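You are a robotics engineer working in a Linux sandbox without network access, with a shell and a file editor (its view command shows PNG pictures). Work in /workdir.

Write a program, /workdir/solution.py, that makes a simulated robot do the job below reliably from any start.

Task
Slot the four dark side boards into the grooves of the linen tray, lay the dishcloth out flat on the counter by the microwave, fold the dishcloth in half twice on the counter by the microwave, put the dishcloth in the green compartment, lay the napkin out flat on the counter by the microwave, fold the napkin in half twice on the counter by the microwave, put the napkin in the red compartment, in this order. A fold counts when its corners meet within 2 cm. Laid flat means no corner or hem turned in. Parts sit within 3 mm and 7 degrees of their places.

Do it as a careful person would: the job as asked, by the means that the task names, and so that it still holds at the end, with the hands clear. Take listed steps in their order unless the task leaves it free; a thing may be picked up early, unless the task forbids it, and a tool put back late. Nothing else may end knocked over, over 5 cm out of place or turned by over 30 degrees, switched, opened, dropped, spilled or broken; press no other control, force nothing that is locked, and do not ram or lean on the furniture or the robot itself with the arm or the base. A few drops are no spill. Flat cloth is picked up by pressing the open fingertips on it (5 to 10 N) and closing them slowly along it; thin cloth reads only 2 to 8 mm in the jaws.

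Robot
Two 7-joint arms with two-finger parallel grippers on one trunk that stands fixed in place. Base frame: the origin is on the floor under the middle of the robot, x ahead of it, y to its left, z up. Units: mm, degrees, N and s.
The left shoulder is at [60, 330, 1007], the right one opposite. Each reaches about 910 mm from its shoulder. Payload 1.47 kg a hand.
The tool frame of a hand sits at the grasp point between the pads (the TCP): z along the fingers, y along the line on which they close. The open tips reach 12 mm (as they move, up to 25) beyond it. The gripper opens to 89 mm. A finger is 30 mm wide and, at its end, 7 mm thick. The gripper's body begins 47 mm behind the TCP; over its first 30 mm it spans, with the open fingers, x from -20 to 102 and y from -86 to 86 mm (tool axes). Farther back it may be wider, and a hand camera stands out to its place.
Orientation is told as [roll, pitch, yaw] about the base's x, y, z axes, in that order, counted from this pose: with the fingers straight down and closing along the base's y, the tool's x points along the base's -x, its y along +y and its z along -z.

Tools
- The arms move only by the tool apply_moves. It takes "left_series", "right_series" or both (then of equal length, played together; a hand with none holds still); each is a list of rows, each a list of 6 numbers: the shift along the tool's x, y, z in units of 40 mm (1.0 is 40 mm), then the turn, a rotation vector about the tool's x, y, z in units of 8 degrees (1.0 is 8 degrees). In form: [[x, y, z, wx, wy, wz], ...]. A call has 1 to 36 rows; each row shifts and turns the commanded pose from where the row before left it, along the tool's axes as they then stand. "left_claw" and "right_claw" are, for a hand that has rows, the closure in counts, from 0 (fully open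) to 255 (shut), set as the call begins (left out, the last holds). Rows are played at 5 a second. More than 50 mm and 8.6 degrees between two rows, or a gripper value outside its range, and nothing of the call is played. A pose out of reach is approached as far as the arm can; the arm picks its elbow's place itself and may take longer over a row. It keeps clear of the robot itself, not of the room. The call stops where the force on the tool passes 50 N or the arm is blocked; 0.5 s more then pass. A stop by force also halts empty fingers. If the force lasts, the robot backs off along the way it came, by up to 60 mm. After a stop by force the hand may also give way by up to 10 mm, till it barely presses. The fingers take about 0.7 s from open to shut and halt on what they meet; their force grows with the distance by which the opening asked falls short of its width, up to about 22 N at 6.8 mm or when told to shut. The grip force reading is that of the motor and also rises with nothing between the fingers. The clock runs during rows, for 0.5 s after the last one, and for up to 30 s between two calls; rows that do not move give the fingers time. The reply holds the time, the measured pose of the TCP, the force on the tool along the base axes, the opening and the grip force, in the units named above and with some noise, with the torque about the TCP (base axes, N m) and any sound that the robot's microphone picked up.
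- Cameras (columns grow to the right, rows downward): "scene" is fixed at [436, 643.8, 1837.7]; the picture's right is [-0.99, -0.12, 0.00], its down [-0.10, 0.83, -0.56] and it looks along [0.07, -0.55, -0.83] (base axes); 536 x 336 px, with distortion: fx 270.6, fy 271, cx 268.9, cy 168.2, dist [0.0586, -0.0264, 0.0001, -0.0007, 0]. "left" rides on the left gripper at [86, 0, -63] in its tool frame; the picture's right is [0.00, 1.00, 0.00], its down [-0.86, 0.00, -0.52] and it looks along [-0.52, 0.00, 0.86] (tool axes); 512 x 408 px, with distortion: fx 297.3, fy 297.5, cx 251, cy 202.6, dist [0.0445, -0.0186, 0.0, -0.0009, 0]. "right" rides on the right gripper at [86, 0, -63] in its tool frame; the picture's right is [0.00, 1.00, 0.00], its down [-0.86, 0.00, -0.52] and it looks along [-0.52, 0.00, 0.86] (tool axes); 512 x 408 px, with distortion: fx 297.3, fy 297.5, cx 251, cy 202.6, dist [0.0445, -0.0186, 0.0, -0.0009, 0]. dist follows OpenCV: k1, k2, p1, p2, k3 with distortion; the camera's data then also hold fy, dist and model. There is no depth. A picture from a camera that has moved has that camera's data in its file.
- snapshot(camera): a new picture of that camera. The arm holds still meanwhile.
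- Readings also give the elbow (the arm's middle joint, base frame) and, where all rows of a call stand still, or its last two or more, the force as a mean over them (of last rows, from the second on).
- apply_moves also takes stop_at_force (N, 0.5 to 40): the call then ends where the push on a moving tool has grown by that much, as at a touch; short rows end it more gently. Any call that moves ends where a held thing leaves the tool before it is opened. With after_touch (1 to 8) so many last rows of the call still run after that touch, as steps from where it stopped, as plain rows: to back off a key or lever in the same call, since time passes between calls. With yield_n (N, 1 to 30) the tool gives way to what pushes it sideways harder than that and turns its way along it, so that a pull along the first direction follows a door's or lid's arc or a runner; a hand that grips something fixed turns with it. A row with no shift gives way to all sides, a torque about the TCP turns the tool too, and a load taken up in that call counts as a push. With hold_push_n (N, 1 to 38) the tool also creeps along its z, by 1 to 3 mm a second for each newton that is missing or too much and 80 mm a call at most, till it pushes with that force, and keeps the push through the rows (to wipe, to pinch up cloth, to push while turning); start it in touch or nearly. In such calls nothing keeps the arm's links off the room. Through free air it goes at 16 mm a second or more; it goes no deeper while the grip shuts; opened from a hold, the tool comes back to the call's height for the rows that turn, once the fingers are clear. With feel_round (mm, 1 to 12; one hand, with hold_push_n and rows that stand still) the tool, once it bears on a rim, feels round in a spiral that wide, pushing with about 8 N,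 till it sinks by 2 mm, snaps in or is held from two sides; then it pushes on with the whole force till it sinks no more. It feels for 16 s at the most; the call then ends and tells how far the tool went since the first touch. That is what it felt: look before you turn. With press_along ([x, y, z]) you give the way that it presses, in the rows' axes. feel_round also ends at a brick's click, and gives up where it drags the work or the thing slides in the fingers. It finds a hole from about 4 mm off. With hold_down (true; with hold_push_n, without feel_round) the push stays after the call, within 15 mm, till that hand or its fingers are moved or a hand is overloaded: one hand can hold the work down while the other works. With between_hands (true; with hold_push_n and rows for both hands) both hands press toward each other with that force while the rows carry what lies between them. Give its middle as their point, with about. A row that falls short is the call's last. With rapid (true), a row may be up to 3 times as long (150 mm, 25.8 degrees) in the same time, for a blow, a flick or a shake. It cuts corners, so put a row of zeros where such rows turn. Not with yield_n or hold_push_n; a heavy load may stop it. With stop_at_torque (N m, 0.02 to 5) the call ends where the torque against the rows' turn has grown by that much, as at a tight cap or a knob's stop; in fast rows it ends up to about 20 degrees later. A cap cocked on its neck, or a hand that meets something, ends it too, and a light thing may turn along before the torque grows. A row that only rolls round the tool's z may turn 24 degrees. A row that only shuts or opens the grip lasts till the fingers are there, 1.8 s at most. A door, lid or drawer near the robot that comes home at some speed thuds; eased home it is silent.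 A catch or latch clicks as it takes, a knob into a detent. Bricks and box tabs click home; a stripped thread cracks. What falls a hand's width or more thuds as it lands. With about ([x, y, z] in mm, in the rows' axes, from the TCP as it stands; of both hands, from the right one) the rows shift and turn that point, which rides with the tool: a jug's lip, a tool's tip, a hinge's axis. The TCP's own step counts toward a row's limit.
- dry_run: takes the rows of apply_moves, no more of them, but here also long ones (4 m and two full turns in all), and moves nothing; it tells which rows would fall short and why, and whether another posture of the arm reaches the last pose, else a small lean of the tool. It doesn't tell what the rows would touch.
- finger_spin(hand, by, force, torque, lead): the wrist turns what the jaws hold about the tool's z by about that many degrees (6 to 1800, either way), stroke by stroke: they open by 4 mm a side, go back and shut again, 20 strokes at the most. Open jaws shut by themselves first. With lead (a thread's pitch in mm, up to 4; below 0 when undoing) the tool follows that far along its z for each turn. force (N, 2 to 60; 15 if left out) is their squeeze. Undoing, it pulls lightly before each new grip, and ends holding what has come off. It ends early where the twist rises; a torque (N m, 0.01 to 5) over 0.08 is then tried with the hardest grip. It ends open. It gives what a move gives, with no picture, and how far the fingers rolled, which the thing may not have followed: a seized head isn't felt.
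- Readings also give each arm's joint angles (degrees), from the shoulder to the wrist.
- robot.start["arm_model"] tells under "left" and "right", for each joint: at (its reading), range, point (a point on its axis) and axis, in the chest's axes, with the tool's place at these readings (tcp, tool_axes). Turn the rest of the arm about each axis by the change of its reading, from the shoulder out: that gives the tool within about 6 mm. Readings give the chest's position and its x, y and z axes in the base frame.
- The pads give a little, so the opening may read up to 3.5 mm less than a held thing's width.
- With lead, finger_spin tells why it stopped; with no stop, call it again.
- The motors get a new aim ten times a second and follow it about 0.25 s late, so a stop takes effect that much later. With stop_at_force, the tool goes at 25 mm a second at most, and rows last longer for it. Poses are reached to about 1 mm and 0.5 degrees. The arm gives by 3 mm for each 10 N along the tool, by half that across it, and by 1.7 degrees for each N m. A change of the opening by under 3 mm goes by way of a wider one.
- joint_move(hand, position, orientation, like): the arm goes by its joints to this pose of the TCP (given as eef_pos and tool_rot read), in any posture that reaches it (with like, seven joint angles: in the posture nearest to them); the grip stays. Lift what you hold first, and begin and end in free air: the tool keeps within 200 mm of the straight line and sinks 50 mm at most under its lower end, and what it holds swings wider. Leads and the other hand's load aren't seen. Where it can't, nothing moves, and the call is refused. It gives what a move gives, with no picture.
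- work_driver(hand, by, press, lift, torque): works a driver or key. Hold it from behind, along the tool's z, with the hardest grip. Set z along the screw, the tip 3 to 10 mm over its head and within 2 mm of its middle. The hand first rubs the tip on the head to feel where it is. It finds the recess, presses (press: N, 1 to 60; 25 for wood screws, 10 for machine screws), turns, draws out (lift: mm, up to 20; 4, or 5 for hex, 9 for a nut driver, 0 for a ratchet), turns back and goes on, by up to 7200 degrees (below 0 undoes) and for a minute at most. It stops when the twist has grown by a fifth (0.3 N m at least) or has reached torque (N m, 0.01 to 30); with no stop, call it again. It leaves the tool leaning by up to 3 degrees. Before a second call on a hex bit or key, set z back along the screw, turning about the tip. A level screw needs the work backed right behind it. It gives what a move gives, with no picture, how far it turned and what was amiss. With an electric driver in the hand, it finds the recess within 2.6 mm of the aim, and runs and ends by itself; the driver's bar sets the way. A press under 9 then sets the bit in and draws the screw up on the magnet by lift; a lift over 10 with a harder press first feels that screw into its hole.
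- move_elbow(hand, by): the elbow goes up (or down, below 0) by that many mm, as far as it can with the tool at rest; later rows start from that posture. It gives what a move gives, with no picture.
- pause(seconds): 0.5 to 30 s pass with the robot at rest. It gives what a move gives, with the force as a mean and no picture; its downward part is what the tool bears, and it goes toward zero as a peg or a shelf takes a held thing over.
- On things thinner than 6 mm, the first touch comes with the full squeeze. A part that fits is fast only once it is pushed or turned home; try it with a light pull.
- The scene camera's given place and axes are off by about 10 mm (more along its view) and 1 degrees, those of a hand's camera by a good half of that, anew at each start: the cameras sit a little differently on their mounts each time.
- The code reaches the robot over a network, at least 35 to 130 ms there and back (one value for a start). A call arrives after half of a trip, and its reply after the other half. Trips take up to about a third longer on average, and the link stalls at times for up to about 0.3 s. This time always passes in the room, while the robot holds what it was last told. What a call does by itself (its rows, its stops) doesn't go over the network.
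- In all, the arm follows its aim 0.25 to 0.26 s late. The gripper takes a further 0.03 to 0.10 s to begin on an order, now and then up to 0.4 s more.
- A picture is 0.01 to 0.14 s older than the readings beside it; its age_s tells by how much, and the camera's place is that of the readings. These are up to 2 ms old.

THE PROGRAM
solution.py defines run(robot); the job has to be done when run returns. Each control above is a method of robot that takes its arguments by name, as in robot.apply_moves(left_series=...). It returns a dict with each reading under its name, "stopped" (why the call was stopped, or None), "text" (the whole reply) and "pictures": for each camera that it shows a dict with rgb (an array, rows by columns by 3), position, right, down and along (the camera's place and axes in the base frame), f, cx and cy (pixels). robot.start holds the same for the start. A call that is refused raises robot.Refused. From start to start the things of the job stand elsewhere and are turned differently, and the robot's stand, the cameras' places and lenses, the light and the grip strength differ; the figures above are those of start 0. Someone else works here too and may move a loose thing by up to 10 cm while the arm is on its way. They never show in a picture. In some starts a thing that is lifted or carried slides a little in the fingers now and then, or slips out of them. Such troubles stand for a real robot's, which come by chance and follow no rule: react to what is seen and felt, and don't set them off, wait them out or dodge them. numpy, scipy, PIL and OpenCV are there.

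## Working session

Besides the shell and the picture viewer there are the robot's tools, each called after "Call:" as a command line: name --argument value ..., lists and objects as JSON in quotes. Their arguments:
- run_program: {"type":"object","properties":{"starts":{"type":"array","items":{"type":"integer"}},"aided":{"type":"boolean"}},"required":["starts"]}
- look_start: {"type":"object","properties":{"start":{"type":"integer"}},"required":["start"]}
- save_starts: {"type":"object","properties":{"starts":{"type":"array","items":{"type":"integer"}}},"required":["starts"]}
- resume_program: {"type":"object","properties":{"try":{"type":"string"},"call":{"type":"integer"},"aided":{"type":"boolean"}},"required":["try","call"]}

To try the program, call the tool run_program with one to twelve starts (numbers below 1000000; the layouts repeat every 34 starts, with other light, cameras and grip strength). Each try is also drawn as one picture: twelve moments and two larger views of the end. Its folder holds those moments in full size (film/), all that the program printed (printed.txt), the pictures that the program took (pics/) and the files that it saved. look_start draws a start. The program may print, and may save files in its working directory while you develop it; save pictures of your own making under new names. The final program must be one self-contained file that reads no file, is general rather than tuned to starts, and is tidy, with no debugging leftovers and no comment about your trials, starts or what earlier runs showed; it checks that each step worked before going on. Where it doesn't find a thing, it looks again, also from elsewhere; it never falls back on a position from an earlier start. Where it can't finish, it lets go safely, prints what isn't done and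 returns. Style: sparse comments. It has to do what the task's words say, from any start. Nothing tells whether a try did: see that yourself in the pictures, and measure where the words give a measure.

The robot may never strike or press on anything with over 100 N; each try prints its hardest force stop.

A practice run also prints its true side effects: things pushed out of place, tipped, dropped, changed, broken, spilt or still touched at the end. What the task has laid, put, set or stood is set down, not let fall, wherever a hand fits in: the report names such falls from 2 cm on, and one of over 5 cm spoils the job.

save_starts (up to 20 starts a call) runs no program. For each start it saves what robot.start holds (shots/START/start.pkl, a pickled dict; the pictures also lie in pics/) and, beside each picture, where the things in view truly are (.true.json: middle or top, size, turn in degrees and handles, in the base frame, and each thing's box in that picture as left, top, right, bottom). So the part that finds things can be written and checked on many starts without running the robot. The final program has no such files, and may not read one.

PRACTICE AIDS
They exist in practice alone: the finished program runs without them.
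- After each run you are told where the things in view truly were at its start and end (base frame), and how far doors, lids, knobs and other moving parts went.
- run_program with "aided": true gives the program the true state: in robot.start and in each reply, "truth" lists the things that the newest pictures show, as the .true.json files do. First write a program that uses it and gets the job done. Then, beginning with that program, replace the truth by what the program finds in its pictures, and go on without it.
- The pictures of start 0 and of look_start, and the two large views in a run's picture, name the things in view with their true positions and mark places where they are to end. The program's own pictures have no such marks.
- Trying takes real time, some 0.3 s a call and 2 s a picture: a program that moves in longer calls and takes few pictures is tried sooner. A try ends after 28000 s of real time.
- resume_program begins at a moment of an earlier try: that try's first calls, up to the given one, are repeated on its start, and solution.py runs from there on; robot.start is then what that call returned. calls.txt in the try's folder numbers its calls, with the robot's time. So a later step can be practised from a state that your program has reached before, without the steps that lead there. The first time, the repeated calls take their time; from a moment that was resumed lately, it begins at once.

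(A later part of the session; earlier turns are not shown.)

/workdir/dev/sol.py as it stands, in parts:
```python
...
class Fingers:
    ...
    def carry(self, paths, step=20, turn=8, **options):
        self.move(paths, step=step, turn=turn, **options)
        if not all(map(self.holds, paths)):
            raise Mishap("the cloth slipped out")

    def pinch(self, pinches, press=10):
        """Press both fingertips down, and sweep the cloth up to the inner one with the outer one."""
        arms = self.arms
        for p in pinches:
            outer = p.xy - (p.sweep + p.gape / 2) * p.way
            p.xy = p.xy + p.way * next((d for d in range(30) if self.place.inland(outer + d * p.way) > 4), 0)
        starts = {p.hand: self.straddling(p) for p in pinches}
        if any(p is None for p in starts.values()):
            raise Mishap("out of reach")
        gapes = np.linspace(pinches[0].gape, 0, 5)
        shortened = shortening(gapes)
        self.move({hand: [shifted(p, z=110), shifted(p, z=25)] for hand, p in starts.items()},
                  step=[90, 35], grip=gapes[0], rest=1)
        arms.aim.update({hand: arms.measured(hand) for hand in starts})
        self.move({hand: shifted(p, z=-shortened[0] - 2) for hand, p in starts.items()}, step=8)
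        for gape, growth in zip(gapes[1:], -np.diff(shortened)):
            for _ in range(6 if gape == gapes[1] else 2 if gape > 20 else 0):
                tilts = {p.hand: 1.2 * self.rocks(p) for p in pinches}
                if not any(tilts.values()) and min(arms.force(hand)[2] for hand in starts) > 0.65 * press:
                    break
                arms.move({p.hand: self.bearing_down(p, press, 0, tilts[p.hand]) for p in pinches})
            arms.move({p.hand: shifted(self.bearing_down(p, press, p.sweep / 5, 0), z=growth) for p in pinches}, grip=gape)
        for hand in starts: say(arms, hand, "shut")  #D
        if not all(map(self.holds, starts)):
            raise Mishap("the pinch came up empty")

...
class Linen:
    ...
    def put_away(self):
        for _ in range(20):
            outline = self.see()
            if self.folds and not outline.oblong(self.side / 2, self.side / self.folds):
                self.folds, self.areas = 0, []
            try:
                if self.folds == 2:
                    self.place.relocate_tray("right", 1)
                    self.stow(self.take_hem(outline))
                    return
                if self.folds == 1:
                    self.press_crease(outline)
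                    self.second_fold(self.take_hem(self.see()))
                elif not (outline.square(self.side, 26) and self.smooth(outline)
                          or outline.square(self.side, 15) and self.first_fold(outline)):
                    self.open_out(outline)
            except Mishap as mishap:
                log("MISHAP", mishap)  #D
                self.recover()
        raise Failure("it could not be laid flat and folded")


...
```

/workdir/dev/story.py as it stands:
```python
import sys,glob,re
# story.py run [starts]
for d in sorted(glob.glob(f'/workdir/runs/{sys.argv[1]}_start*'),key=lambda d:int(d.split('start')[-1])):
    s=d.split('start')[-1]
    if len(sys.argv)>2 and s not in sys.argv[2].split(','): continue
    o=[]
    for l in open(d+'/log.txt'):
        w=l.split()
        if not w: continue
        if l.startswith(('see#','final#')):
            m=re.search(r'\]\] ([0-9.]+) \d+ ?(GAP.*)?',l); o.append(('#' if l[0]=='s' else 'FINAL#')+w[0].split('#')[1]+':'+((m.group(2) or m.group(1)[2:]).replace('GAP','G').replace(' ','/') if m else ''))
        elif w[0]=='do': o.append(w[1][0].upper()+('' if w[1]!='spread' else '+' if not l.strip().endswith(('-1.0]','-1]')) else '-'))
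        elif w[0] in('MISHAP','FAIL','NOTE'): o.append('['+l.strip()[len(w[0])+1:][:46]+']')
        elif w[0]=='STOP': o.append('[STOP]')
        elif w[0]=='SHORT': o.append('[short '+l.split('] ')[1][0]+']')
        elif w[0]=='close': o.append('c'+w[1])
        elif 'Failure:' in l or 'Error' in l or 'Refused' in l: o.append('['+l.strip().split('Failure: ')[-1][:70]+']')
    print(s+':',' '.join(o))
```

Call:
run_program --starts '[22,34,35,37,39,48,56,67,2,7,15,26]' --aided true

```text
start 22: the program ran to its end; ended at 559 s after 372 calls; force stops 0; side effects: none; picture: runs/045_start22/film.png
truly, at the start (base frame, mm): side board middle [503.0, -395.0, 942.0], turned -1.0 degrees; side board middle [502.0, -429.0, 942.0], turned -1.0 degrees; side board middle [501.0, -463.0, 942.0], turned -1.0 degrees; side board middle [500.0, -497.0, 942.0], turned -1.0 degrees; dishcloth middle [631.0, 150.0, 929.0], its own corners [[591.0, 243.0, 929.0], [699.0, 179.0, 911.0], [693.0, 146.0, 920.0], [516.0, 171.0, 911.0]], 26% lying open; counter by the microwave top [630.0, 250.0, 910.0], turned -90.0 degrees; green compartment top [502.0, -242.0, 926.0], turned -90.0 degrees; napkin middle [775.0, 393.0, 933.0], its own corners [[786.0, 369.0, 911.0], [751.0, 288.0, 913.0], [796.0, 324.0, 911.0], [776.0, 477.0, 911.0]], 20% lying open; red compartment top [502.0, -48.0, 926.0], turned -90.0 degrees; linen tray middle [505.0, -145.0, 933.0], turned -90.0 degrees; slotted rack middle [501.0, -446.0, 918.0], turned -91.0 degrees; bread slice middle [712.0, -269.0, 928.0]; cheddar strip middle [457.0, -572.0, 920.0], turned -2.0 degrees; bread slice middle [710.0, -113.0, 928.0]; cheddar strip middle [553.0, -572.0, 920.0], turned 2.0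 degrees; middle cabinet drawer middle [592.0, -365.0, 778.0], slid to 0.0 (shut 0.0, open 475.0)
truly, at the end (base frame, mm): side board middle [599.0, -242.0, 942.0], turned 90.0 degrees; side board middle [598.0, -47.0, 942.0], turned 90.0 degrees; side board middle [502.0, 49.0, 942.0], turned 0.0 degrees; side board middle [503.0, -339.0, 942.0], turned 0.0 degrees; dishcloth middle [458.0, 249.0, 919.0], its own corners [[483.0, 257.0, 922.0], [446.0, 255.0, 933.0], [410.0, 117.0, 911.0], [478.0, 274.0, 943.0]], 35% lying open; counter by the microwave top [630.0, 250.0, 910.0], turned -90.0 degrees; green compartment top [502.0, -242.0, 926.0], turned -90.0 degrees; napkin middle [774.0, 394.0, 932.0], its own corners [[786.0, 369.0, 911.0], [734.0, 293.0, 911.0], [799.0, 324.0, 911.0], [776.0, 477.0, 910.0]], 20% lying open; red compartment top [502.0, -48.0, 926.0], turned -90.0 degrees; slotted rack middle [501.0, -449.0, 918.0], turned -91.0 degrees; cheddar strip middle [457.0, -572.0, 920.0], turned -2.0 degrees; cheddar strip middle [553.0, -572.0, 920.0], turned 2.0 degrees; linen tray middle [505.0, -145.0, 933.0], turned -90.0 degrees; ham strip middle [457.0, -644.0, 921.0], turned -2.0 degrees; ham strip middle [553.0, -644.0, 921.0], turned 2.0 degrees; bread slice middle [712.0, -269.0, 928.0]
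truly, parts that move: middle cabinet drawer slides from 0 (shut) to 475 (open) mm: 0 at the start, 0 to 0 on the way, 0 at the end; microwave power dial turns from 0 (shut) to 180 (open) degrees: 180 at the start, 180 to 180 on the way, 180 at the end; microwave timer dial turns from 0 (shut) to 300 (open) degrees: 0 at the start, 0 to 0 on the way, 0 at the end; microwave door turns from 0 (shut) to 100 (open) degrees: 0 at the start, 0 to 0 on the way, 0 at the end; left cabinet drawer slides from 0 (shut) to 475 (open) mm: 0 at the start, 0 to 0 on the way, 0 at the end

start 34: the program ran to its end; ended at 572 s after 348 calls; force stops 0; side effects: none; picture: runs/045_start34/film.png
truly, at the start (base frame, mm): side board middle [509.0, -393.0, 942.0], turned -4.0 degrees; side board middle [506.0, -427.0, 942.0], turned -4.0 degrees; side board middle [504.0, -461.0, 942.0], turned -4.0 degrees; side board middle [501.0, -495.0, 942.0], turned -4.0 degrees; dishcloth middle [631.0, 150.0, 929.0], its own corners [[591.0, 243.0, 929.0], [698.0, 179.0, 911.0], [693.0, 146.0, 920.0], [516.0, 171.0, 911.0]], 26% lying open; counter by the microwave top [630.0, 250.0, 910.0], turned -90.0 degrees; green compartment top [502.0, -242.0, 926.0], turned -90.0 degrees; napkin middle [775.0, 393.0, 933.0], its own corners [[786.0, 369.0, 911.0], [751.0, 288.0, 913.0], [796.0, 324.0, 911.0], [776.0, 477.0, 911.0]], 20% lying open; red compartment top [502.0, -48.0, 926.0], turned -90.0 degrees; linen tray middle [505.0, -145.0, 933.0], turned -90.0 degrees; slotted rack middle [505.0, -444.0, 918.0], turned -94.0 degrees
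truly, at the end (base frame, mm): side board middle [603.0, -236.0, 948.0], turned 90.0 degrees; side board middle [506.0, -426.0, 942.0], turned -4.0 degrees; side board middle [504.0, -459.0, 942.0], turned -4.0 degrees; side board middle [501.0, -493.0, 942.0], turned -4.0 degrees; dishcloth middle [513.0, -272.0, 941.0], its own corners [[497.0, -262.0, 929.0], [435.0, -198.0, 927.0], [458.0, -300.0, 927.0], [462.0, -285.0, 937.0]], 24% lying open; counter by the microwave top [630.0, 250.0, 910.0], turned -90.0 degrees; green compartment top [503.0, -242.0, 926.0], turned -90.0 degrees; napkin middle [506.0, -47.0, 932.0], its own corners [[439.0, 18.0, 927.0], [446.0, 18.0, 941.0], [443.0, 21.0, 943.0], [452.0, 5.0, 937.0]], 26% lying open; red compartment top [502.0, -48.0, 926.0], turned -90.0 degrees; linen tray middle [505.0, -145.0, 933.0], turned -90.0 degrees; slotted rack middle [505.0, -442.0, 918.0], turned -94.0 degrees; cheddar strip middle [457.0, -572.0, 920.0], turned -2.0 degrees; cheddar strip middle [553.0, -572.0, 920.0], turned 2.0 degrees; bread slice middle [710.0, -113.0, 928.0]; ham strip middle [457.0, -644.0, 921.0], turned -2.0 degrees; ham strip middle [553.0, -644.0, 921.0], turned 2.0 degrees
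truly, parts that move: microwave power dial turns from 0 (shut) to 180 (open) degrees: 180 at the start, 180 to 180 on the way, 180 at the end; microwave door turns from 0 (shut) to 100 (open) degrees: 0 at the start, 0 to 0 on the way, 0 at the end; left cabinet drawer slides from 0 (shut) to 475 (open) mm: 0 at the start, 0 to 0 on the way, 0 at the end; microwave timer dial turns from 0 (shut) to 300 (open) degrees: 0 at the start, 0 to 0 on the way, 0 at the end

start 35: the program ran to its end; ended at 583 s after 382 calls; force stops 0; side effects: none; picture: runs/045_start35/film.png
truly, at the start (base frame, mm): side board middle [502.0, -380.0, 942.0], turned -3.0 degrees; side board middle [500.0, -414.0, 942.0], turned -3.0 degrees; side board middle [498.0, -448.0, 942.0], turned -3.0 degrees; side board middle [496.0, -482.0, 942.0], turned -3.0 degrees; dishcloth middle [631.0, 150.0, 929.0], its own corners [[591.0, 243.0, 929.0], [699.0, 179.0, 911.0], [693.0, 146.0, 920.0], [516.0, 171.0, 911.0]], 26% lying open; counter by the microwave top [630.0, 250.0, 910.0], turned -90.0 degrees; green compartment top [502.0, -242.0, 926.0], turned -90.0 degrees; napkin middle [775.0, 393.0, 933.0], its own corners [[786.0, 369.0, 911.0], [751.0, 288.0, 913.0], [796.0, 324.0, 911.0], [776.0, 477.0, 911.0]], 20% lying open; red compartment top [502.0, -48.0, 926.0], turned -90.0 degrees; ham strip middle [457.0, -644.0, 921.0], turned -2.0 degrees; cheddar strip middle [457.0, -572.0, 920.0], turned -2.0 degrees; tomato slice middle [457.0, -716.0, 921.0], turned -2.0 degrees; filling tray middle [505.0, -680.0, 914.0], turned -90.0 degrees; mozzarella slice middle [457.0, -788.0, 921.0], turned -2.0 degrees; ham strip middle [553.0, -644.0, 921.0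], turned 2.0 degrees; cheddar strip middle [553.0, -572.0, 920.0], turned 2.0 degrees
truly, at the end (base frame, mm): side board middle [597.0, -244.0, 942.0], turned 90.0 degrees; side board middle [599.0, -49.0, 942.0], turned 90.0 degrees; side board middle [502.0, 49.0, 942.0], turned 0.0 degrees; side board middle [500.0, -340.0, 942.0], turned 0.0 degrees; dishcloth middle [529.0, 286.0, 914.0], its own corners [[398.0, 140.0, 911.0], [559.0, 200.0, 916.0], [673.0, 418.0, 920.0], [407.0, 414.0, 932.0]], 84% lying open; counter by the microwave top [630.0, 250.0, 910.0], turned -90.0 degrees; green compartment top [500.0, -243.0, 926.0], turned -90.0 degrees; napkin middle [775.0, 393.0, 933.0], its own corners [[786.0, 369.0, 911.0], [751.0, 288.0, 913.0], [796.0, 324.0, 911.0], [776.0, 477.0, 911.0]], 20% lying open; red compartment top [501.0, -49.0, 926.0], turned -90.0 degrees; slotted rack middle [499.0, -427.0, 918.0], turned -93.0 degrees; cheddar strip middle [457.0, -572.0, 920.0], turned -2.0 degrees; cheddar strip middle [553.0, -572.0, 920.0], turned 2.0 degrees; linen tray middle [504.0, -146.0, 933.0], turned -90.0 degrees; ham strip middle [457.0, -644.0, 921.0], turned -2.0 degrees; bread slice middle [712.0, -269.0, 928.0]; ham strip middle [553.0, -644.0, 921.0], turned 2.0 degrees
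truly, parts that move: microwave power dial turns from 0 (shut) to 180 (open) degrees: 180 at the start, 180 to 180 on the way, 180 at the end; microwave door turns from 0 (shut) to 100 (open) degrees: 0 at the start, 0 to 0 on the way, 0 at the end; left cabinet drawer slides from 0 (shut) to 475 (open) mm: 0 at the start, 0 to 0 on the way, 0 at the end

start 37: the program ran to its end; ended at 596 s after 380 calls; force stops 0; side effects: none; picture: runs/045_start37/film.png
truly, at the start (base frame, mm): side board middle [530.0, -336.0, 942.0], turned 5.0 degrees; side board middle [533.0, -370.0, 942.0], turned 5.0 degrees; side board middle [536.0, -404.0, 942.0], turned 5.0 degrees; side board middle [539.0, -438.0, 942.0], turned 5.0 degrees; dishcloth middle [681.0, 200.0, 929.0], its own corners [[641.0, 293.0, 929.0], [749.0, 229.0, 911.0], [743.0, 196.0, 920.0], [566.0, 221.0, 911.0]], 26% lying open; counter by the microwave top [680.0, 300.0, 910.0], turned -90.0 degrees; green compartment top [552.0, -192.0, 926.0], turned -90.0 degrees; napkin middle [825.0, 443.0, 933.0], its own corners [[836.0, 419.0, 911.0], [801.0, 338.0, 913.0], [846.0, 374.0, 911.0], [826.0, 527.0, 911.0]], 20% lying open; red compartment top [552.0, 2.0, 926.0], turned -90.0 degrees; linen tray middle [555.0, -95.0, 933.0], turned -90.0 degrees; slotted rack middle [535.0, -387.0, 918.0], turned -85.0 degrees
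truly, at the end (base frame, mm): side board middle [647.0, -196.0, 942.0], turned 90.0 degrees; side board middle [648.0, 0.0, 942.0], turned 90.0 degrees; side board middle [552.0, 98.0, 942.0], turned 0.0 degrees; side board middle [549.0, -292.0, 942.0], turned 0.0 degrees; dishcloth middle [592.0, 347.0, 917.0], its own corners [[444.0, 457.0, 911.0], [718.0, 475.0, 911.0], [579.0, 280.0, 911.0], [508.0, 224.0, 911.0]], 70% lying open; counter by the microwave top [680.0, 300.0, 910.0], turned -90.0 degrees; green compartment top [550.0, -194.0, 926.0], turned -90.0 degrees; napkin middle [825.0, 443.0, 933.0], its own corners [[836.0, 419.0, 911.0], [797.0, 339.0, 911.0], [846.0, 374.0, 911.0], [826.0, 527.0, 911.0]], 20% lying open; red compartment top [552.0, 0.0, 926.0], turned -90.0 degrees; slotted rack middle [535.0, -386.0, 918.0], turned -85.0 degrees; cheddar strip middle [507.0, -522.0, 920.0], turned -2.0 degrees; cheddar strip middle [603.0, -522.0, 920.0], turned 2.0 degrees; ham strip middle [507.0, -594.0, 921.0], turned -2.0 degrees; ham strip middle [603.0, -594.0, 921.0], turned 2.0 degrees; filling tray middle [555.0, -630.0, 914.0], turned -90.0 degrees; tomato slice middle [507.0, -666.0, 921.0], turned -2.0 degrees
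truly, parts that move: microwave power dial turns from 0 (shut) to 180 (open) degrees: 180 at the start, 180 to 180 on the way, 180 at the end; microwave door turns from 0 (shut) to 100 (open) degrees: 0 at the start, 0 to 0 on the way, 0 at the end; left cabinet drawer slides from 0 (shut) to 475 (open) mm: 0 at the start, 0 to 0 on the way, 0 at the end

start 39: the program ran to its end; ended at 865 s after 524 calls; force stops 0; side effects: none; picture: runs/045_start39/film.png
truly, at the start (base frame, mm): side board middle [451.0, -331.0, 942.0], turned 4.0 degrees; side board middle [454.0, -365.0, 942.0], turned 4.0 degrees; side board middle [456.0, -399.0, 942.0], turned 4.0 degrees; side board middle [458.0, -433.0, 942.0], turned 4.0 degrees; dishcloth middle [581.0, 200.0, 929.0], its own corners [[541.0, 293.0, 929.0], [649.0, 229.0, 911.0], [643.0, 196.0, 920.0], [466.0, 221.0, 911.0]], 26% lying open; counter by the microwave top [580.0, 300.0, 910.0], turned -90.0 degrees; green compartment top [452.0, -192.0, 926.0], turned -90.0 degrees; napkin middle [725.0, 443.0, 933.0], its own corners [[736.0, 419.0, 911.0], [701.0, 338.0, 913.0], [746.0, 374.0, 911.0], [726.0, 527.0, 911.0]], 20% lying open; red compartment top [452.0, 2.0, 926.0], turned -90.0 degrees; linen tray middle [455.0, -95.0, 933.0], turned -90.0 degrees; slotted rack middle [455.0, -382.0, 918.0], turned -86.0 degrees
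truly, at the end (base frame, mm): side board middle [550.0, -195.0, 942.0], turned 90.0 degrees; side board middle [550.0, 2.0, 942.0], turned 90.0 degrees; side board middle [453.0, 97.0, 942.0], turned 0.0 degrees; side board middle [453.0, -291.0, 942.0], turned 0.0 degrees; dishcloth middle [456.0, -185.0, 935.0], its own corners [[395.0, -123.0, 930.0], [395.0, -123.0, 931.0], [394.0, -108.0, 927.0], [383.0, -140.0, 928.0]], 26% lying open; counter by the microwave top [580.0, 300.0, 910.0], turned -90.0 degrees; green compartment top [452.0, -194.0, 926.0], turned -90.0 degrees; napkin middle [478.0, 326.0, 913.0], its own corners [[619.0, 191.0, 911.0], [617.0, 454.0, 915.0], [342.0, 478.0, 915.0], [341.0, 193.0, 924.0]], 92% lying open; red compartment top [452.0, 0.0, 926.0], turned -90.0 degrees; microwave power dial middle [840.0, 116.0, 1105.0], turned to 180.0 degrees (shut 0.0, open 180.0); microwave door middle [868.0, 346.0, 1052.0], turned to 0.0 degrees (shut 0.0, open 100.0); bread slice middle [660.0, -63.0, 928.0]; ham slice middle [771.0, -61.0, 923.0]; linen tray middle [455.0, -97.0, 933.0], turned -90.0 degrees; plastic board middle [720.0, -140.0, 915.0], turned -90.0 degrees; bread slice middle [662.0, -219.0, 928.0]
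truly, parts that move: microwave door turns from 0 (shut) to 100 (open) degrees: 0 at the start, 0 to 0 on the way, 0 at the end; left cabinet drawer slides from 0 (shut) to 475 (open) mm: 0 at the start, 0 to 0 on the way, 0 at the end; microwave power dial turns from 0 (shut) to 180 (open) degrees: 180 at the start, 180 to 180 on the way, 180 at the end; microwave timer dial turns from 0 (shut) to 300 (open) degrees: 0 at the start, 0 to 0 on the way, 0 at the end

start 48: the program ran to its end; ended at 602 s after 383 calls; force stops 0; side effects: none; picture: runs/045_start48/film.png
truly, at the start (base frame, mm): side board middle [454.0, -439.0, 942.0], turned 5.0 degrees; side board middle [457.0, -473.0, 942.0], turned 5.0 degrees; side board middle [460.0, -507.0, 942.0], turned 5.0 degrees; side board middle [463.0, -540.0, 942.0], turned 5.0 degrees; dishcloth middle [581.0, 100.0, 929.0], its own corners [[541.0, 193.0, 929.0], [648.0, 129.0, 911.0], [643.0, 96.0, 920.0], [466.0, 121.0, 911.0]], 26% lying open; counter by the microwave top [580.0, 200.0, 910.0], turned -90.0 degrees; green compartment top [452.0, -292.0, 926.0], turned -90.0 degrees; napkin middle [725.0, 343.0, 933.0], its own corners [[736.0, 319.0, 911.0], [701.0, 238.0, 913.0], [746.0, 274.0, 911.0], [726.0, 427.0, 911.0]], 20% lying open; red compartment top [452.0, -98.0, 926.0], turned -90.0 degrees; linen tray middle [455.0, -195.0, 933.0], turned -90.0 degrees; slotted rack middle [458.0, -490.0, 918.0], turned -85.0 degrees; left cabinet drawer middle [542.0, 155.0, 778.0], slid to 0.0 (shut 0.0, open 475.0); bread slice middle [660.0, -163.0, 928.0]
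truly, at the end (base frame, mm): side board middle [550.0, -293.0, 942.0], turned 90.0 degrees; side board middle [548.0, -96.0, 942.0], turned 90.0 degrees; side board middle [452.0, -2.0, 942.0], turned 0.0 degrees; side board middle [453.0, -389.0, 942.0], turned 0.0 degrees; dishcloth middle [450.0, -292.0, 932.0], its own corners [[383.0, -230.0, 938.0], [395.0, -225.0, 934.0], [391.0, -223.0, 937.0], [376.0, -227.0, 936.0]], 27% lying open; counter by the microwave top [580.0, 200.0, 910.0], turned -90.0 degrees; green compartment top [452.0, -292.0, 926.0], turned -90.0 degrees; napkin middle [463.0, -103.0, 934.0], its own corners [[452.0, -151.0, 927.0], [405.0, -25.0, 931.0], [403.0, -25.0, 930.0], [399.0, -34.0, 927.0]], 25% lying open; red compartment top [451.0, -98.0, 926.0], turned -90.0 degrees; linen tray middle [455.0, -195.0, 933.0], turned -90.0 degrees; slotted rack middle [459.0, -492.0, 918.0], turned -85.0 degrees; bread slice middle [662.0, -319.0, 928.0]; cheddar strip middle [503.0, -622.0, 920.0], turned 2.0 degrees; cheddar strip middle [407.0, -622.0, 920.0], turned -2.0 degrees; bread slice middle [660.0, -163.0, 928.0]; high heat spatula middle [750.0, -505.0, 926.0], turned 177.0 degrees
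truly, parts that move: left cabinet drawer slides from 0 (shut) to 475 (open) mm: 0 at the start, 0 to 0 on the way, 0 at the end; microwave power dial turns from 0 (shut) to 180 (open) degrees: 180 at the start, 180 to 180 on the way, 180 at the end; middle cabinet drawer slides from 0 (shut) to 475 (open) mm: 0 at the start, 0 to 0 on the way, 0 at the end; microwave timer dial turns from 0 (shut) to 300 (open) degrees: 0 at the start, 0 to 0 on the way, 0 at the end; microwave door turns from 0 (shut) to 100 (open) degrees: 0 at the start, 0 to 0 on the way, 0 at the end

start 56: the program ran to its end; ended at 860 s after 501 calls; force stops 0; side effects: none; picture: runs/045_start56/film.png
truly, at the start (base frame, mm): side board middle [503.0, -395.0, 942.0], turned -1.0 degrees; side board middle [502.0, -429.0, 942.0], turned -1.0 degrees; side board middle [501.0, -463.0, 942.0], turned -1.0 degrees; side board middle [500.0, -497.0, 942.0], turned -1.0 degrees; dishcloth middle [631.0, 150.0, 929.0], its own corners [[591.0, 243.0, 929.0], [699.0, 179.0, 911.0], [693.0, 146.0, 920.0], [516.0, 171.0, 911.0]], 26% lying open; counter by the microwave top [630.0, 250.0, 910.0], turned -90.0 degrees; green compartment top [502.0, -242.0, 926.0], turned -90.0 degrees; napkin middle [775.0, 393.0, 933.0], its own corners [[786.0, 369.0, 911.0], [751.0, 288.0, 913.0], [796.0, 324.0, 911.0], [776.0, 477.0, 911.0]], 20% lying open; red compartment top [502.0, -48.0, 926.0], turned -90.0 degrees; linen tray middle [505.0, -145.0, 933.0], turned -90.0 degrees; slotted rack middle [501.0, -446.0, 918.0], turned -91.0 degrees
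truly, at the end (base frame, mm): side board middle [597.0, -246.0, 942.0], turned 90.0 degrees; side board middle [597.0, -49.0, 942.0], turned 90.0 degrees; side board middle [501.0, 44.0, 942.0], turned 0.0 degrees; side board middle [499.0, -342.0, 942.0], turned 0.0 degrees; dishcloth middle [498.0, -262.0, 934.0], its own corners [[411.0, -200.0, 948.0], [538.0, -338.0, 929.0], [460.0, -169.0, 927.0], [414.0, -191.0, 937.0]], 29% lying open; green compartment top [500.0, -244.0, 926.0], turned -90.0 degrees; napkin middle [499.0, -64.0, 932.0], its own corners [[453.0, 17.0, 930.0], [431.0, 17.0, 927.0], [433.0, 17.0, 927.0], [419.0, -50.0, 934.0]], 29% lying open; red compartment top [500.0, -50.0, 926.0], turned -90.0 degrees; linen tray middle [503.0, -147.0, 933.0], turned -90.0 degrees; slotted rack middle [501.0, -447.0, 918.0], turned -91.0 degrees; cheddar strip middle [457.0, -572.0, 920.0], turned -2.0 degrees; cheddar strip middle [553.0, -572.0, 920.0], turned 2.0 degrees; bread slice middle [710.0, -113.0, 928.0]; ham strip middle [457.0, -644.0, 921.0], turned -2.0 degrees; ham strip middle [553.0, -644.0, 921.0], turned 2.0 degrees; bread slice middle [712.0, -269.0, 928.0]
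truly, parts that move: microwave power dial turns from 0 (shut) to 180 (open) degrees: 180 at the start, 180 to 180 on the way, 180 at the end; middle cabinet drawer slides from 0 (shut) to 475 (open) mm: 0 at the start, 0 to 0 on the way, 0 at the end; microwave timer dial turns from 0 (shut) to 300 (open) degrees: 0 at the start, 0 to 0 on the way, 0 at the end; left cabinet drawer slides from 0 (shut) to 475 (open) mm: 0 at the start, 0 to 0 on the way, 0 at the end; microwave door turns from 0 (shut) to 100 (open) degrees: 0 at the start, 0 to 0 on the way, 0 at the end

start 67: the program ran to its end; ended at 424 s after 316 calls; force stops 0; side effects: none; picture: runs/045_start67/film.png
truly, at the start (base frame, mm): side board middle [516.0, -280.0, 942.0], turned 2.0 degrees; side board middle [517.0, -314.0, 942.0], turned 2.0 degrees; side board middle [518.0, -348.0, 942.0], turned 2.0 degrees; side board middle [520.0, -382.0, 942.0], turned 2.0 degrees; dishcloth middle [631.0, 250.0, 929.0], its own corners [[591.0, 343.0, 929.0], [699.0, 279.0, 911.0], [693.0, 246.0, 920.0], [516.0, 271.0, 911.0]], 26% lying open; counter by the microwave top [630.0, 350.0, 910.0], turned -90.0 degrees; green compartment top [502.0, -142.0, 926.0], turned -90.0 degrees; napkin middle [775.0, 493.0, 933.0], its own corners [[786.0, 469.0, 911.0], [751.0, 388.0, 913.0], [796.0, 424.0, 911.0], [776.0, 577.0, 911.0]], 20% lying open; red compartment top [502.0, 52.0, 926.0], turned -90.0 degrees; linen tray middle [505.0, -45.0, 933.0], turned -90.0 degrees; slotted rack middle [518.0, -331.0, 918.0], turned -88.0 degrees; bread slice middle [712.0, -169.0, 928.0]; bread slice middle [710.0, -13.0, 928.0]; cheddar strip middle [457.0, -472.0, 920.0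], turned -2.0 degrees
truly, at the end (base frame, mm): side board middle [599.0, -144.0, 942.0], turned 90.0 degrees; side board middle [517.0, -314.0, 942.0], turned 2.0 degrees; side board middle [518.0, -348.0, 942.0], turned 2.0 degrees; side board middle [519.0, -382.0, 942.0], turned 2.0 degrees; dishcloth middle [494.0, 345.0, 916.0], its own corners [[572.0, 187.0, 913.0], [421.0, 297.0, 911.0], [541.0, 377.0, 911.0], [575.0, 390.0, 914.0]], 63% lying open; counter by the microwave top [630.0, 350.0, 910.0], turned -90.0 degrees; green compartment top [502.0, -142.0, 926.0], turned -90.0 degrees; napkin middle [775.0, 493.0, 933.0], its own corners [[786.0, 469.0, 911.0], [751.0, 388.0, 913.0], [796.0, 424.0, 911.0], [776.0, 577.0, 911.0]], 20% lying open; red compartment top [502.0, 52.0, 926.0], turned -90.0 degrees; cheddar strip middle [457.0, -472.0, 920.0], turned -2.0 degrees; slotted rack middle [518.0, -331.0, 918.0], turned -88.0 degrees; cheddar strip middle [553.0, -472.0, 920.0], turned 2.0 degrees; ham strip middle [457.0, -544.0, 921.0], turned -2.0 degrees; ham strip middle [553.0, -544.0, 921.0], turned 2.0 degrees; filling tray middle [505.0, -580.0, 914.0], turned -90.0 degrees; tomato slice middle [457.0, -616.0, 921.0], turned -2.0 degrees
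truly, parts that move: left cabinet drawer slides from 0 (shut) to 475 (open) mm: 0 at the start, 0 to 0 on the way, 0 at the end; microwave power dial turns from 0 (shut) to 180 (open) degrees: 180 at the start, 180 to 180 on the way, 180 at the end; microwave door turns from 0 (shut) to 100 (open) degrees: 0 at the start, 0 to 0 on the way, 0 at the end

start 2: the program ran to its end; ended at 997 s after 607 calls; force stops 0; side effects: none; picture: runs/045_start2/film.png
truly, at the start (base frame, mm): side board middle [497.0, -388.0, 942.0], turned 5.0 degrees; side board middle [500.0, -422.0, 942.0], turned 5.0 degrees; side board middle [503.0, -456.0, 942.0], turned 5.0 degrees; side board middle [505.0, -490.0, 942.0], turned 5.0 degrees; dishcloth middle [631.0, 150.0, 929.0], its own corners [[591.0, 243.0, 929.0], [699.0, 179.0, 911.0], [693.0, 146.0, 920.0], [516.0, 171.0, 911.0]], 26% lying open; counter by the microwave top [630.0, 250.0, 910.0], turned -90.0 degrees; green compartment top [502.0, -242.0, 926.0], turned -90.0 degrees; napkin middle [775.0, 393.0, 933.0], its own corners [[786.0, 369.0, 911.0], [751.0, 288.0, 913.0], [796.0, 324.0, 911.0], [776.0, 477.0, 911.0]], 20% lying open; red compartment top [502.0, -48.0, 926.0], turned -90.0 degrees; linen tray middle [505.0, -145.0, 933.0], turned -90.0 degrees; slotted rack middle [501.0, -439.0, 918.0], turned -85.0 degrees
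truly, at the end (base frame, mm): side board middle [598.0, -244.0, 942.0], turned 90.0 degrees; side board middle [598.0, -48.0, 942.0], turned 90.0 degrees; side board middle [501.0, 44.0, 942.0], turned 0.0 degrees; side board middle [502.0, -341.0, 942.0], turned 0.0 degrees; dishcloth middle [523.0, -274.0, 947.0], its own corners [[502.0, -323.0, 927.0], [525.0, -297.0, 936.0], [492.0, -274.0, 943.0], [464.0, -197.0, 927.0]], 24% lying open; counter by the microwave top [630.0, 250.0, 910.0], turned -90.0 degrees; green compartment top [501.0, -244.0, 926.0], turned -90.0 degrees; napkin middle [563.0, 280.0, 912.0], its own corners [[718.0, 148.0, 911.0], [690.0, 428.0, 931.0], [410.0, 414.0, 911.0], [433.0, 129.0, 911.0]], 97% lying open; red compartment top [501.0, -50.0, 926.0], turned -90.0 degrees; microwave door middle [918.0, 296.0, 1052.0], turned to 0.0 degrees (shut 0.0, open 100.0); slotted rack middle [501.0, -440.0, 918.0], turned -85.0 degrees; cheddar strip middle [457.0, -572.0, 920.0], turned -2.0 degrees; cheddar strip middle [553.0, -572.0, 920.0], turned 2.0 degrees; linen tray middle [504.0, -147.0, 933.0], turned -90.0 degrees; ham strip middle [457.0, -644.0, 921.0], turned -2.0 degrees; ham strip middle [553.0, -644.0, 921.0], turned 2.0 degrees
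truly, parts that move: microwave power dial turns from 0 (shut) to 180 (open) degrees: 180 at the start, 180 to 180 on the way, 180 at the end; microwave door turns from 0 (shut) to 100 (open) degrees: 0 at the start, 0 to 0 on the way, 0 at the end; left cabinet drawer slides from 0 (shut) to 475 (open) mm: 0 at the start, 0 to 0 on the way, 0 at the end; microwave timer dial turns from 0 (shut) to 300 (open) degrees: 0 at the start, 0 to 0 on the way, 0 at the end

start 7: the program ran to its end; ended at 532 s after 321 calls; force stops 0; side effects: none; picture: runs/045_start7/film.png
truly, at the start (base frame, mm): side board middle [539.0, -344.0, 942.0], turned -2.0 degrees; side board middle [538.0, -378.0, 942.0], turned -2.0 degrees; side board middle [537.0, -412.0, 942.0], turned -2.0 degrees; side board middle [536.0, -446.0, 942.0], turned -2.0 degrees; dishcloth middle [681.0, 200.0, 929.0], its own corners [[641.0, 293.0, 929.0], [749.0, 229.0, 911.0], [743.0, 196.0, 920.0], [566.0, 221.0, 911.0]], 26% lying open; counter by the microwave top [680.0, 300.0, 910.0], turned -90.0 degrees; green compartment top [552.0, -192.0, 926.0], turned -90.0 degrees; napkin middle [825.0, 443.0, 933.0], its own corners [[836.0, 419.0, 911.0], [801.0, 338.0, 913.0], [846.0, 374.0, 911.0], [826.0, 527.0, 911.0]], 20% lying open; red compartment top [552.0, 2.0, 926.0], turned -90.0 degrees; linen tray middle [555.0, -95.0, 933.0], turned -90.0 degrees; slotted rack middle [538.0, -395.0, 918.0], turned -92.0 degrees
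truly, at the end (base frame, mm): side board middle [539.0, -344.0, 942.0], turned -2.0 degrees; side board middle [538.0, -378.0, 942.0], turned -2.0 degrees; side board middle [537.0, -412.0, 942.0], turned -2.0 degrees; side board middle [536.0, -446.0, 942.0], turned -2.0 degrees; dishcloth middle [548.0, -190.0, 931.0], its own corners [[471.0, -132.0, 937.0], [482.0, -129.0, 934.0], [480.0, -124.0, 937.0], [476.0, -128.0, 931.0]], 26% lying open; counter by the microwave top [680.0, 300.0, 910.0], turned -90.0 degrees; green compartment top [552.0, -193.0, 926.0], turned -90.0 degrees; napkin middle [566.0, -21.0, 934.0], its own corners [[485.0, 53.0, 934.0], [595.0, -34.0, 939.0], [474.0, 41.0, 927.0], [556.0, -68.0, 927.0]], 26% lying open; red compartment top [551.0, 1.0, 926.0], turned -90.0 degrees; linen tray middle [554.0, -96.0, 933.0], turned -90.0 degrees; slotted rack middle [538.0, -395.0, 918.0], turned -92.0 degrees; cheddar strip middle [507.0, -522.0, 920.0], turned -2.0 degrees; cheddar strip middle [603.0, -522.0, 920.0], turned 2.0 degrees; ham strip middle [507.0, -594.0, 921.0], turned -2.0 degrees; bread slice middle [760.0, -63.0, 928.0]; ham strip middle [603.0, -594.0, 921.0], turned 2.0 degrees
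truly, parts that move: microwave power dial turns from 0 (shut) to 180 (open) degrees: 180 at the start, 180 to 180 on the way, 180 at the end; microwave door turns from 0 (shut) to 100 (open) degrees: 0 at the start, 0 to 0 on the way, 0 at the end; microwave timer dial turns from 0 (shut) to 300 (open) degrees: 0 at the start, 0 to 0 on the way, 0 at the end; left cabinet drawer slides from 0 (shut) to 475 (open) mm: 0 at the start, 0 to 0 on the way, 0 at the end

start 15: the program ran to its end; ended at 870 s after 522 calls; force stops 0; side effects: none; picture: runs/045_start15/film.png
truly, at the start (base frame, mm): side board middle [441.0, -349.0, 942.0], turned -3.0 degrees; side board middle [439.0, -383.0, 942.0], turned -3.0 degrees; side board middle [437.0, -417.0, 942.0], turned -3.0 degrees; side board middle [435.0, -451.0, 942.0], turned -3.0 degrees; dishcloth middle [581.0, 200.0, 929.0], its own corners [[541.0, 293.0, 929.0], [649.0, 229.0, 911.0], [643.0, 196.0, 920.0], [466.0, 221.0, 911.0]], 26% lying open; counter by the microwave top [580.0, 300.0, 910.0], turned -90.0 degrees; green compartment top [452.0, -192.0, 926.0], turned -90.0 degrees; napkin middle [725.0, 443.0, 933.0], its own corners [[736.0, 419.0, 911.0], [701.0, 338.0, 913.0], [746.0, 374.0, 911.0], [726.0, 527.0, 911.0]], 20% lying open; red compartment top [452.0, 2.0, 926.0], turned -90.0 degrees; linen tray middle [455.0, -95.0, 933.0], turned -90.0 degrees; slotted rack middle [438.0, -400.0, 918.0], turned -93.0 degrees; bread slice middle [662.0, -219.0, 928.0]; bread slice middle [660.0, -63.0, 928.0]; plastic board middle [720.0, -140.0, 915.0], turned -90.0 degrees
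truly, at the end (base frame, mm): side board middle [549.0, -194.0, 942.0], turned 90.0 degrees; side board middle [442.0, -387.0, 947.0], turned -4.0 degrees; side board middle [437.0, -417.0, 942.0], turned -3.0 degrees; side board middle [435.0, -450.0, 942.0], turned -3.0 degrees; dishcloth middle [454.0, -194.0, 930.0], its own corners [[381.0, -131.0, 935.0], [388.0, -131.0, 935.0], [389.0, -127.0, 936.0], [383.0, -128.0, 934.0]], 26% lying open; counter by the microwave top [580.0, 300.0, 910.0], turned -90.0 degrees; green compartment top [452.0, -193.0, 926.0], turned -90.0 degrees; napkin middle [413.0, 379.0, 924.0], its own corners [[399.0, 272.0, 911.0], [390.0, 443.0, 911.0], [394.0, 443.0, 911.0], [341.0, 411.0, 911.0]], 23% lying open; red compartment top [453.0, 1.0, 926.0], turned -90.0 degrees; slotted rack middle [438.0, -399.0, 918.0], turned -93.0 degrees; cheddar strip middle [503.0, -522.0, 920.0], turned 2.0 degrees; cheddar strip middle [407.0, -522.0, 920.0], turned -2.0 degrees; ham strip middle [503.0, -594.0, 921.0], turned 2.0 degrees; ham strip middle [407.0, -594.0, 921.0], turned -2.0 degrees; filling tray middle [455.0, -630.0, 914.0], turned -90.0 degrees; high heat spatula middle [750.0, -405.0, 926.0], turned 177.0 degrees
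truly, parts that move: left cabinet drawer slides from 0 (shut) to 475 (open) mm: 0 at the start, 0 to 0 on the way, 0 at the end; microwave door turns from 0 (shut) to 100 (open) degrees: 0 at the start, 0 to 0 on the way, 0 at the end; microwave power dial turns from 0 (shut) to 180 (open) degrees: 180 at the start, 180 to 180 on the way, 180 at the end; microwave timer dial turns from 0 (shut) to 300 (open) degrees: 0 at the start, 0 to 0 on the way, 0 at the end; grill lid turns from 0 (shut) to 90 (open) degrees: -1.3 at the start, -1.3 to -1.3 on the way, -1.3 at the end

start 26: the program ran to its end; ended at 658 s after 413 calls; force stops 0; side effects: none; picture: runs/045_start26/film.png
truly, at the start (base frame, mm): side board middle [509.0, -403.0, 942.0], turned 0.0 degrees; side board middle [509.0, -437.0, 942.0], turned 0.0 degrees; side board middle [509.0, -471.0, 942.0], turned 0.0 degrees; side board middle [509.0, -505.0, 942.0], turned 0.0 degrees; dishcloth middle [631.0, 150.0, 929.0], its own corners [[591.0, 243.0, 929.0], [698.0, 179.0, 911.0], [693.0, 146.0, 920.0], [516.0, 171.0, 911.0]], 26% lying open; counter by the microwave top [630.0, 250.0, 910.0], turned -90.0 degrees; green compartment top [502.0, -242.0, 926.0], turned -90.0 degrees; napkin middle [775.0, 393.0, 933.0], its own corners [[786.0, 369.0, 911.0], [751.0, 288.0, 913.0], [796.0, 324.0, 911.0], [776.0, 477.0, 911.0]], 20% lying open; red compartment top [502.0, -48.0, 926.0], turned -90.0 degrees; linen tray middle [505.0, -145.0, 933.0], turned -90.0 degrees; slotted rack middle [509.0, -454.0, 918.0], turned -90.0 degrees
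truly, at the end (base frame, mm): side board middle [598.0, -248.0, 942.0], turned 89.0 degrees; side board middle [600.0, -53.0, 942.0], turned 90.0 degrees; side board middle [505.0, 42.0, 942.0], turned -1.0 degrees; side board middle [501.0, -344.0, 942.0], turned -1.0 degrees; dishcloth middle [508.0, -243.0, 934.0], its own corners [[443.0, -175.0, 929.0], [443.0, -178.0, 932.0], [458.0, -160.0, 927.0], [437.0, -183.0, 927.0]], 27% lying open; counter by the microwave top [630.0, 250.0, 910.0], turned -90.0 degrees; green compartment top [501.0, -246.0, 926.0], turned -91.0 degrees; napkin middle [526.0, 261.0, 911.0], its own corners [[380.0, 110.0, 911.0], [663.0, 139.0, 930.0], [670.0, 402.0, 911.0], [383.0, 402.0, 911.0]], 97% lying open; red compartment top [503.0, -52.0, 926.0], turned -91.0 degrees; microwave power dial middle [890.0, 66.0, 1105.0], turned to 180.0 degrees (shut 0.0, open 180.0); microwave door middle [918.0, 296.0, 1052.0], turned to 0.0 degrees (shut 0.0, open 100.0); bread slice middle [710.0, -113.0, 928.0]; ham slice middle [821.0, -111.0, 923.0]; linen tray middle [505.0, -149.0, 933.0], turned -91.0 degrees; plastic board middle [770.0, -190.0, 915.0], turned -90.0 degrees; bread slice middle [712.0, -269.0, 928.0]
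truly, parts that move: microwave power dial turns from 0 (shut) to 180 (open) degrees: 180 at the start, 180 to 180 on the way, 180 at the end; microwave door turns from 0 (shut) to 100 (open) degrees: 0 at the start, 0 to 0 on the way, 0 at the end; left cabinet drawer slides from 0 (shut) to 475 (open) mm: 0 at the start, 0 to 0 on the way, 0 at the end; microwave timer dial turns from 0 (shut) to 300 (open) degrees: 0 at the start, 0 to 0 on the way, 0 at the end
```

```bash
cd /workdir; python3 dev/story.py 045 | sed -E 's/the pinch came up empty/empty/g; s/the cloth slipped out/slip/g; s/it could not be laid flat and folded/END/; s/ #[0-9]+:([0-9]+) /\1/g'; grep -h STOP runs/045*/log.txt | cut -d' ' -f3- | sed -E 's/[0-9]+/N/g' | cut -c1-200| sort | uniq -c
```

```text
2:26D59D62S+ [short r] [short r]38D37D38S29D32D39D39D39S-69S-95I97I98I98#17:G2/10/11 #18:G2/4/9 #20:G4/47 #21:G4/49 #22:G4/49 #23:G4/49 FINAL#24:2420D29S- [short l] [short l]91I93I98#30:G2/5/18 #31:G2/1/1536D34D33D35D34S24D24D25D31D32S-50S- [short r]50S- [short r]90I96I [END]
7: [boards a side board could not be picked up]26D71S-96I99I00#6:G2/8/12 #7:G2/5/6 #9:G4/7 #10:G4/8 #11:G4/8 FINAL#12:G4/1220D [empty]21D28D29D45S+ S-94I97I97#21:G2/10/21 #22:G2/10/2028#25:27 FINAL#26:26
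15: [boards a side board could not be picked up]26D59D64S-73D80S-85S-86I86I92I93#11:G2/8/13 #12:G2/3/4 #14:G4/4 #15:G4/5 FINAL#16:G4/920D32D33S-93I96I96I97#24:G2/18/45 #25:G2/18/40 [the hem was missed] #26:G2/17/42 #27:G2/17/4028D29S+ [STOP] [stopped in row 19 (right hand): the held thing]28D29D30S26D27S- D26D29D28S22D [END]
22:26D62D71S+53S- [STOP] [stopped in row 9 (right hand): the arm was blo] [STOP]53D48S+47S31D34S-96I96I98#13:G2/20/23 #14:G2/17/2027D27S #18:G4/61 D #19:G4/69 D #20:G4/84 D30D35D [END]
26:26D69S-96I97I98#6:G2/10/12 #7:G2/5/7 #9:G4/13 #10:G4/13 FINAL#11:G4/3020D28D33S+37S-43D50D51S+63S-93I95I93I98S-97I91I94I99S-97I98I98I00S- [END]
34: [boards slot]26D65S-95I98I99#6:G2/13/22 #7:G2/9/21 #9:G4/66 #10:G4/65 FINAL#11:2420D28D32S+37S-44D46S+60S-97I98I98#22:G2/14/15 #23:G2/10/17 #25:G4/19 #26:G4/19 FINAL#27:G4/20
35:26D59D60S+ [empty]55S+58S-73D74S-99I99I00#11:G2/9/18 #12:G2/7/21 #14:G4/83 D #15:G4/86 D #16:G4/81 S34D35D38D48D59S-80D [END]
37: [boards slot]26D30D33D37D50S- D66S-97I98I99#10:G2/10/17 #11:G2/4/12 #13:G4/46 D #14:G4/40 S #15:G4/72 D #16:G4/68 D #17:G4/68 S- [STOP] [stopped in row 6 (right hand): the held thing ]30D30S+31S41S-56D [END]
39:26D59D60D71S+52S-97I97I97#9:G2/12/18 #10:G2/9/10 #12:G4/16 #13:G4/16 #14:G4/16 #15:G4/16 FINAL#16:G4/3320D29D32D48S+ S-93I96I96#24:G2/9/24 #25:G2/8/2336D36S+30S-33S-35S29D33D37D36S- D37S-87S+59S- [END]
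48:26D59D63S-96I98I [short l]99[short l] #7:G2/8/10 #8:G2/4/6 #10:G4/15 #11:G4/15 #12:G4/15 FINAL#13:G4/1920D28D32D49S+61S-95I97I98#22:G2/8/13 #23:G2/8/10 #25:G4/15 #26:G4/21 FINAL#27:25
56: [boards slot]26D72D76S-95I99I99#7:G2/10/15 #8:G2/6/7 #10:G4/16 #11:G4/16 FINAL#12:3020D28D32S-93I97I97I97#20:G2/16/37 #21:G2/16/32 [the hem was missed] #22:G2/15/32 #23:G2/17/31 [STOP] [stopped in row 1 (right hand): the held thing ] #24:G2/16/31 #25:G2/16/31 [slip]35D33S- [short l] [short r] [short l] [short r]48D50S-96I96I98#33:G2/16/23 #34:G2/10/22 #36:G4/69 #37:G4/71 FINAL#38:G4/75
67: [boards slot]26D60D60D73S- S+ D79S- D82S+ S- D84S- S+ S+54S-74S-74S39D48D47D54D54D57D59D58D60D63D [END]
      1 stopped in row N (left hand): the arm was blocked (arm near the other arm); the commanded pose is now the measured one
      1 stopped in row N (right hand): the arm was blocked; the commanded pose is now the measured one
      3 stopped in row N (right hand): the held thing left the tool; the commanded pose is now the measured one
```

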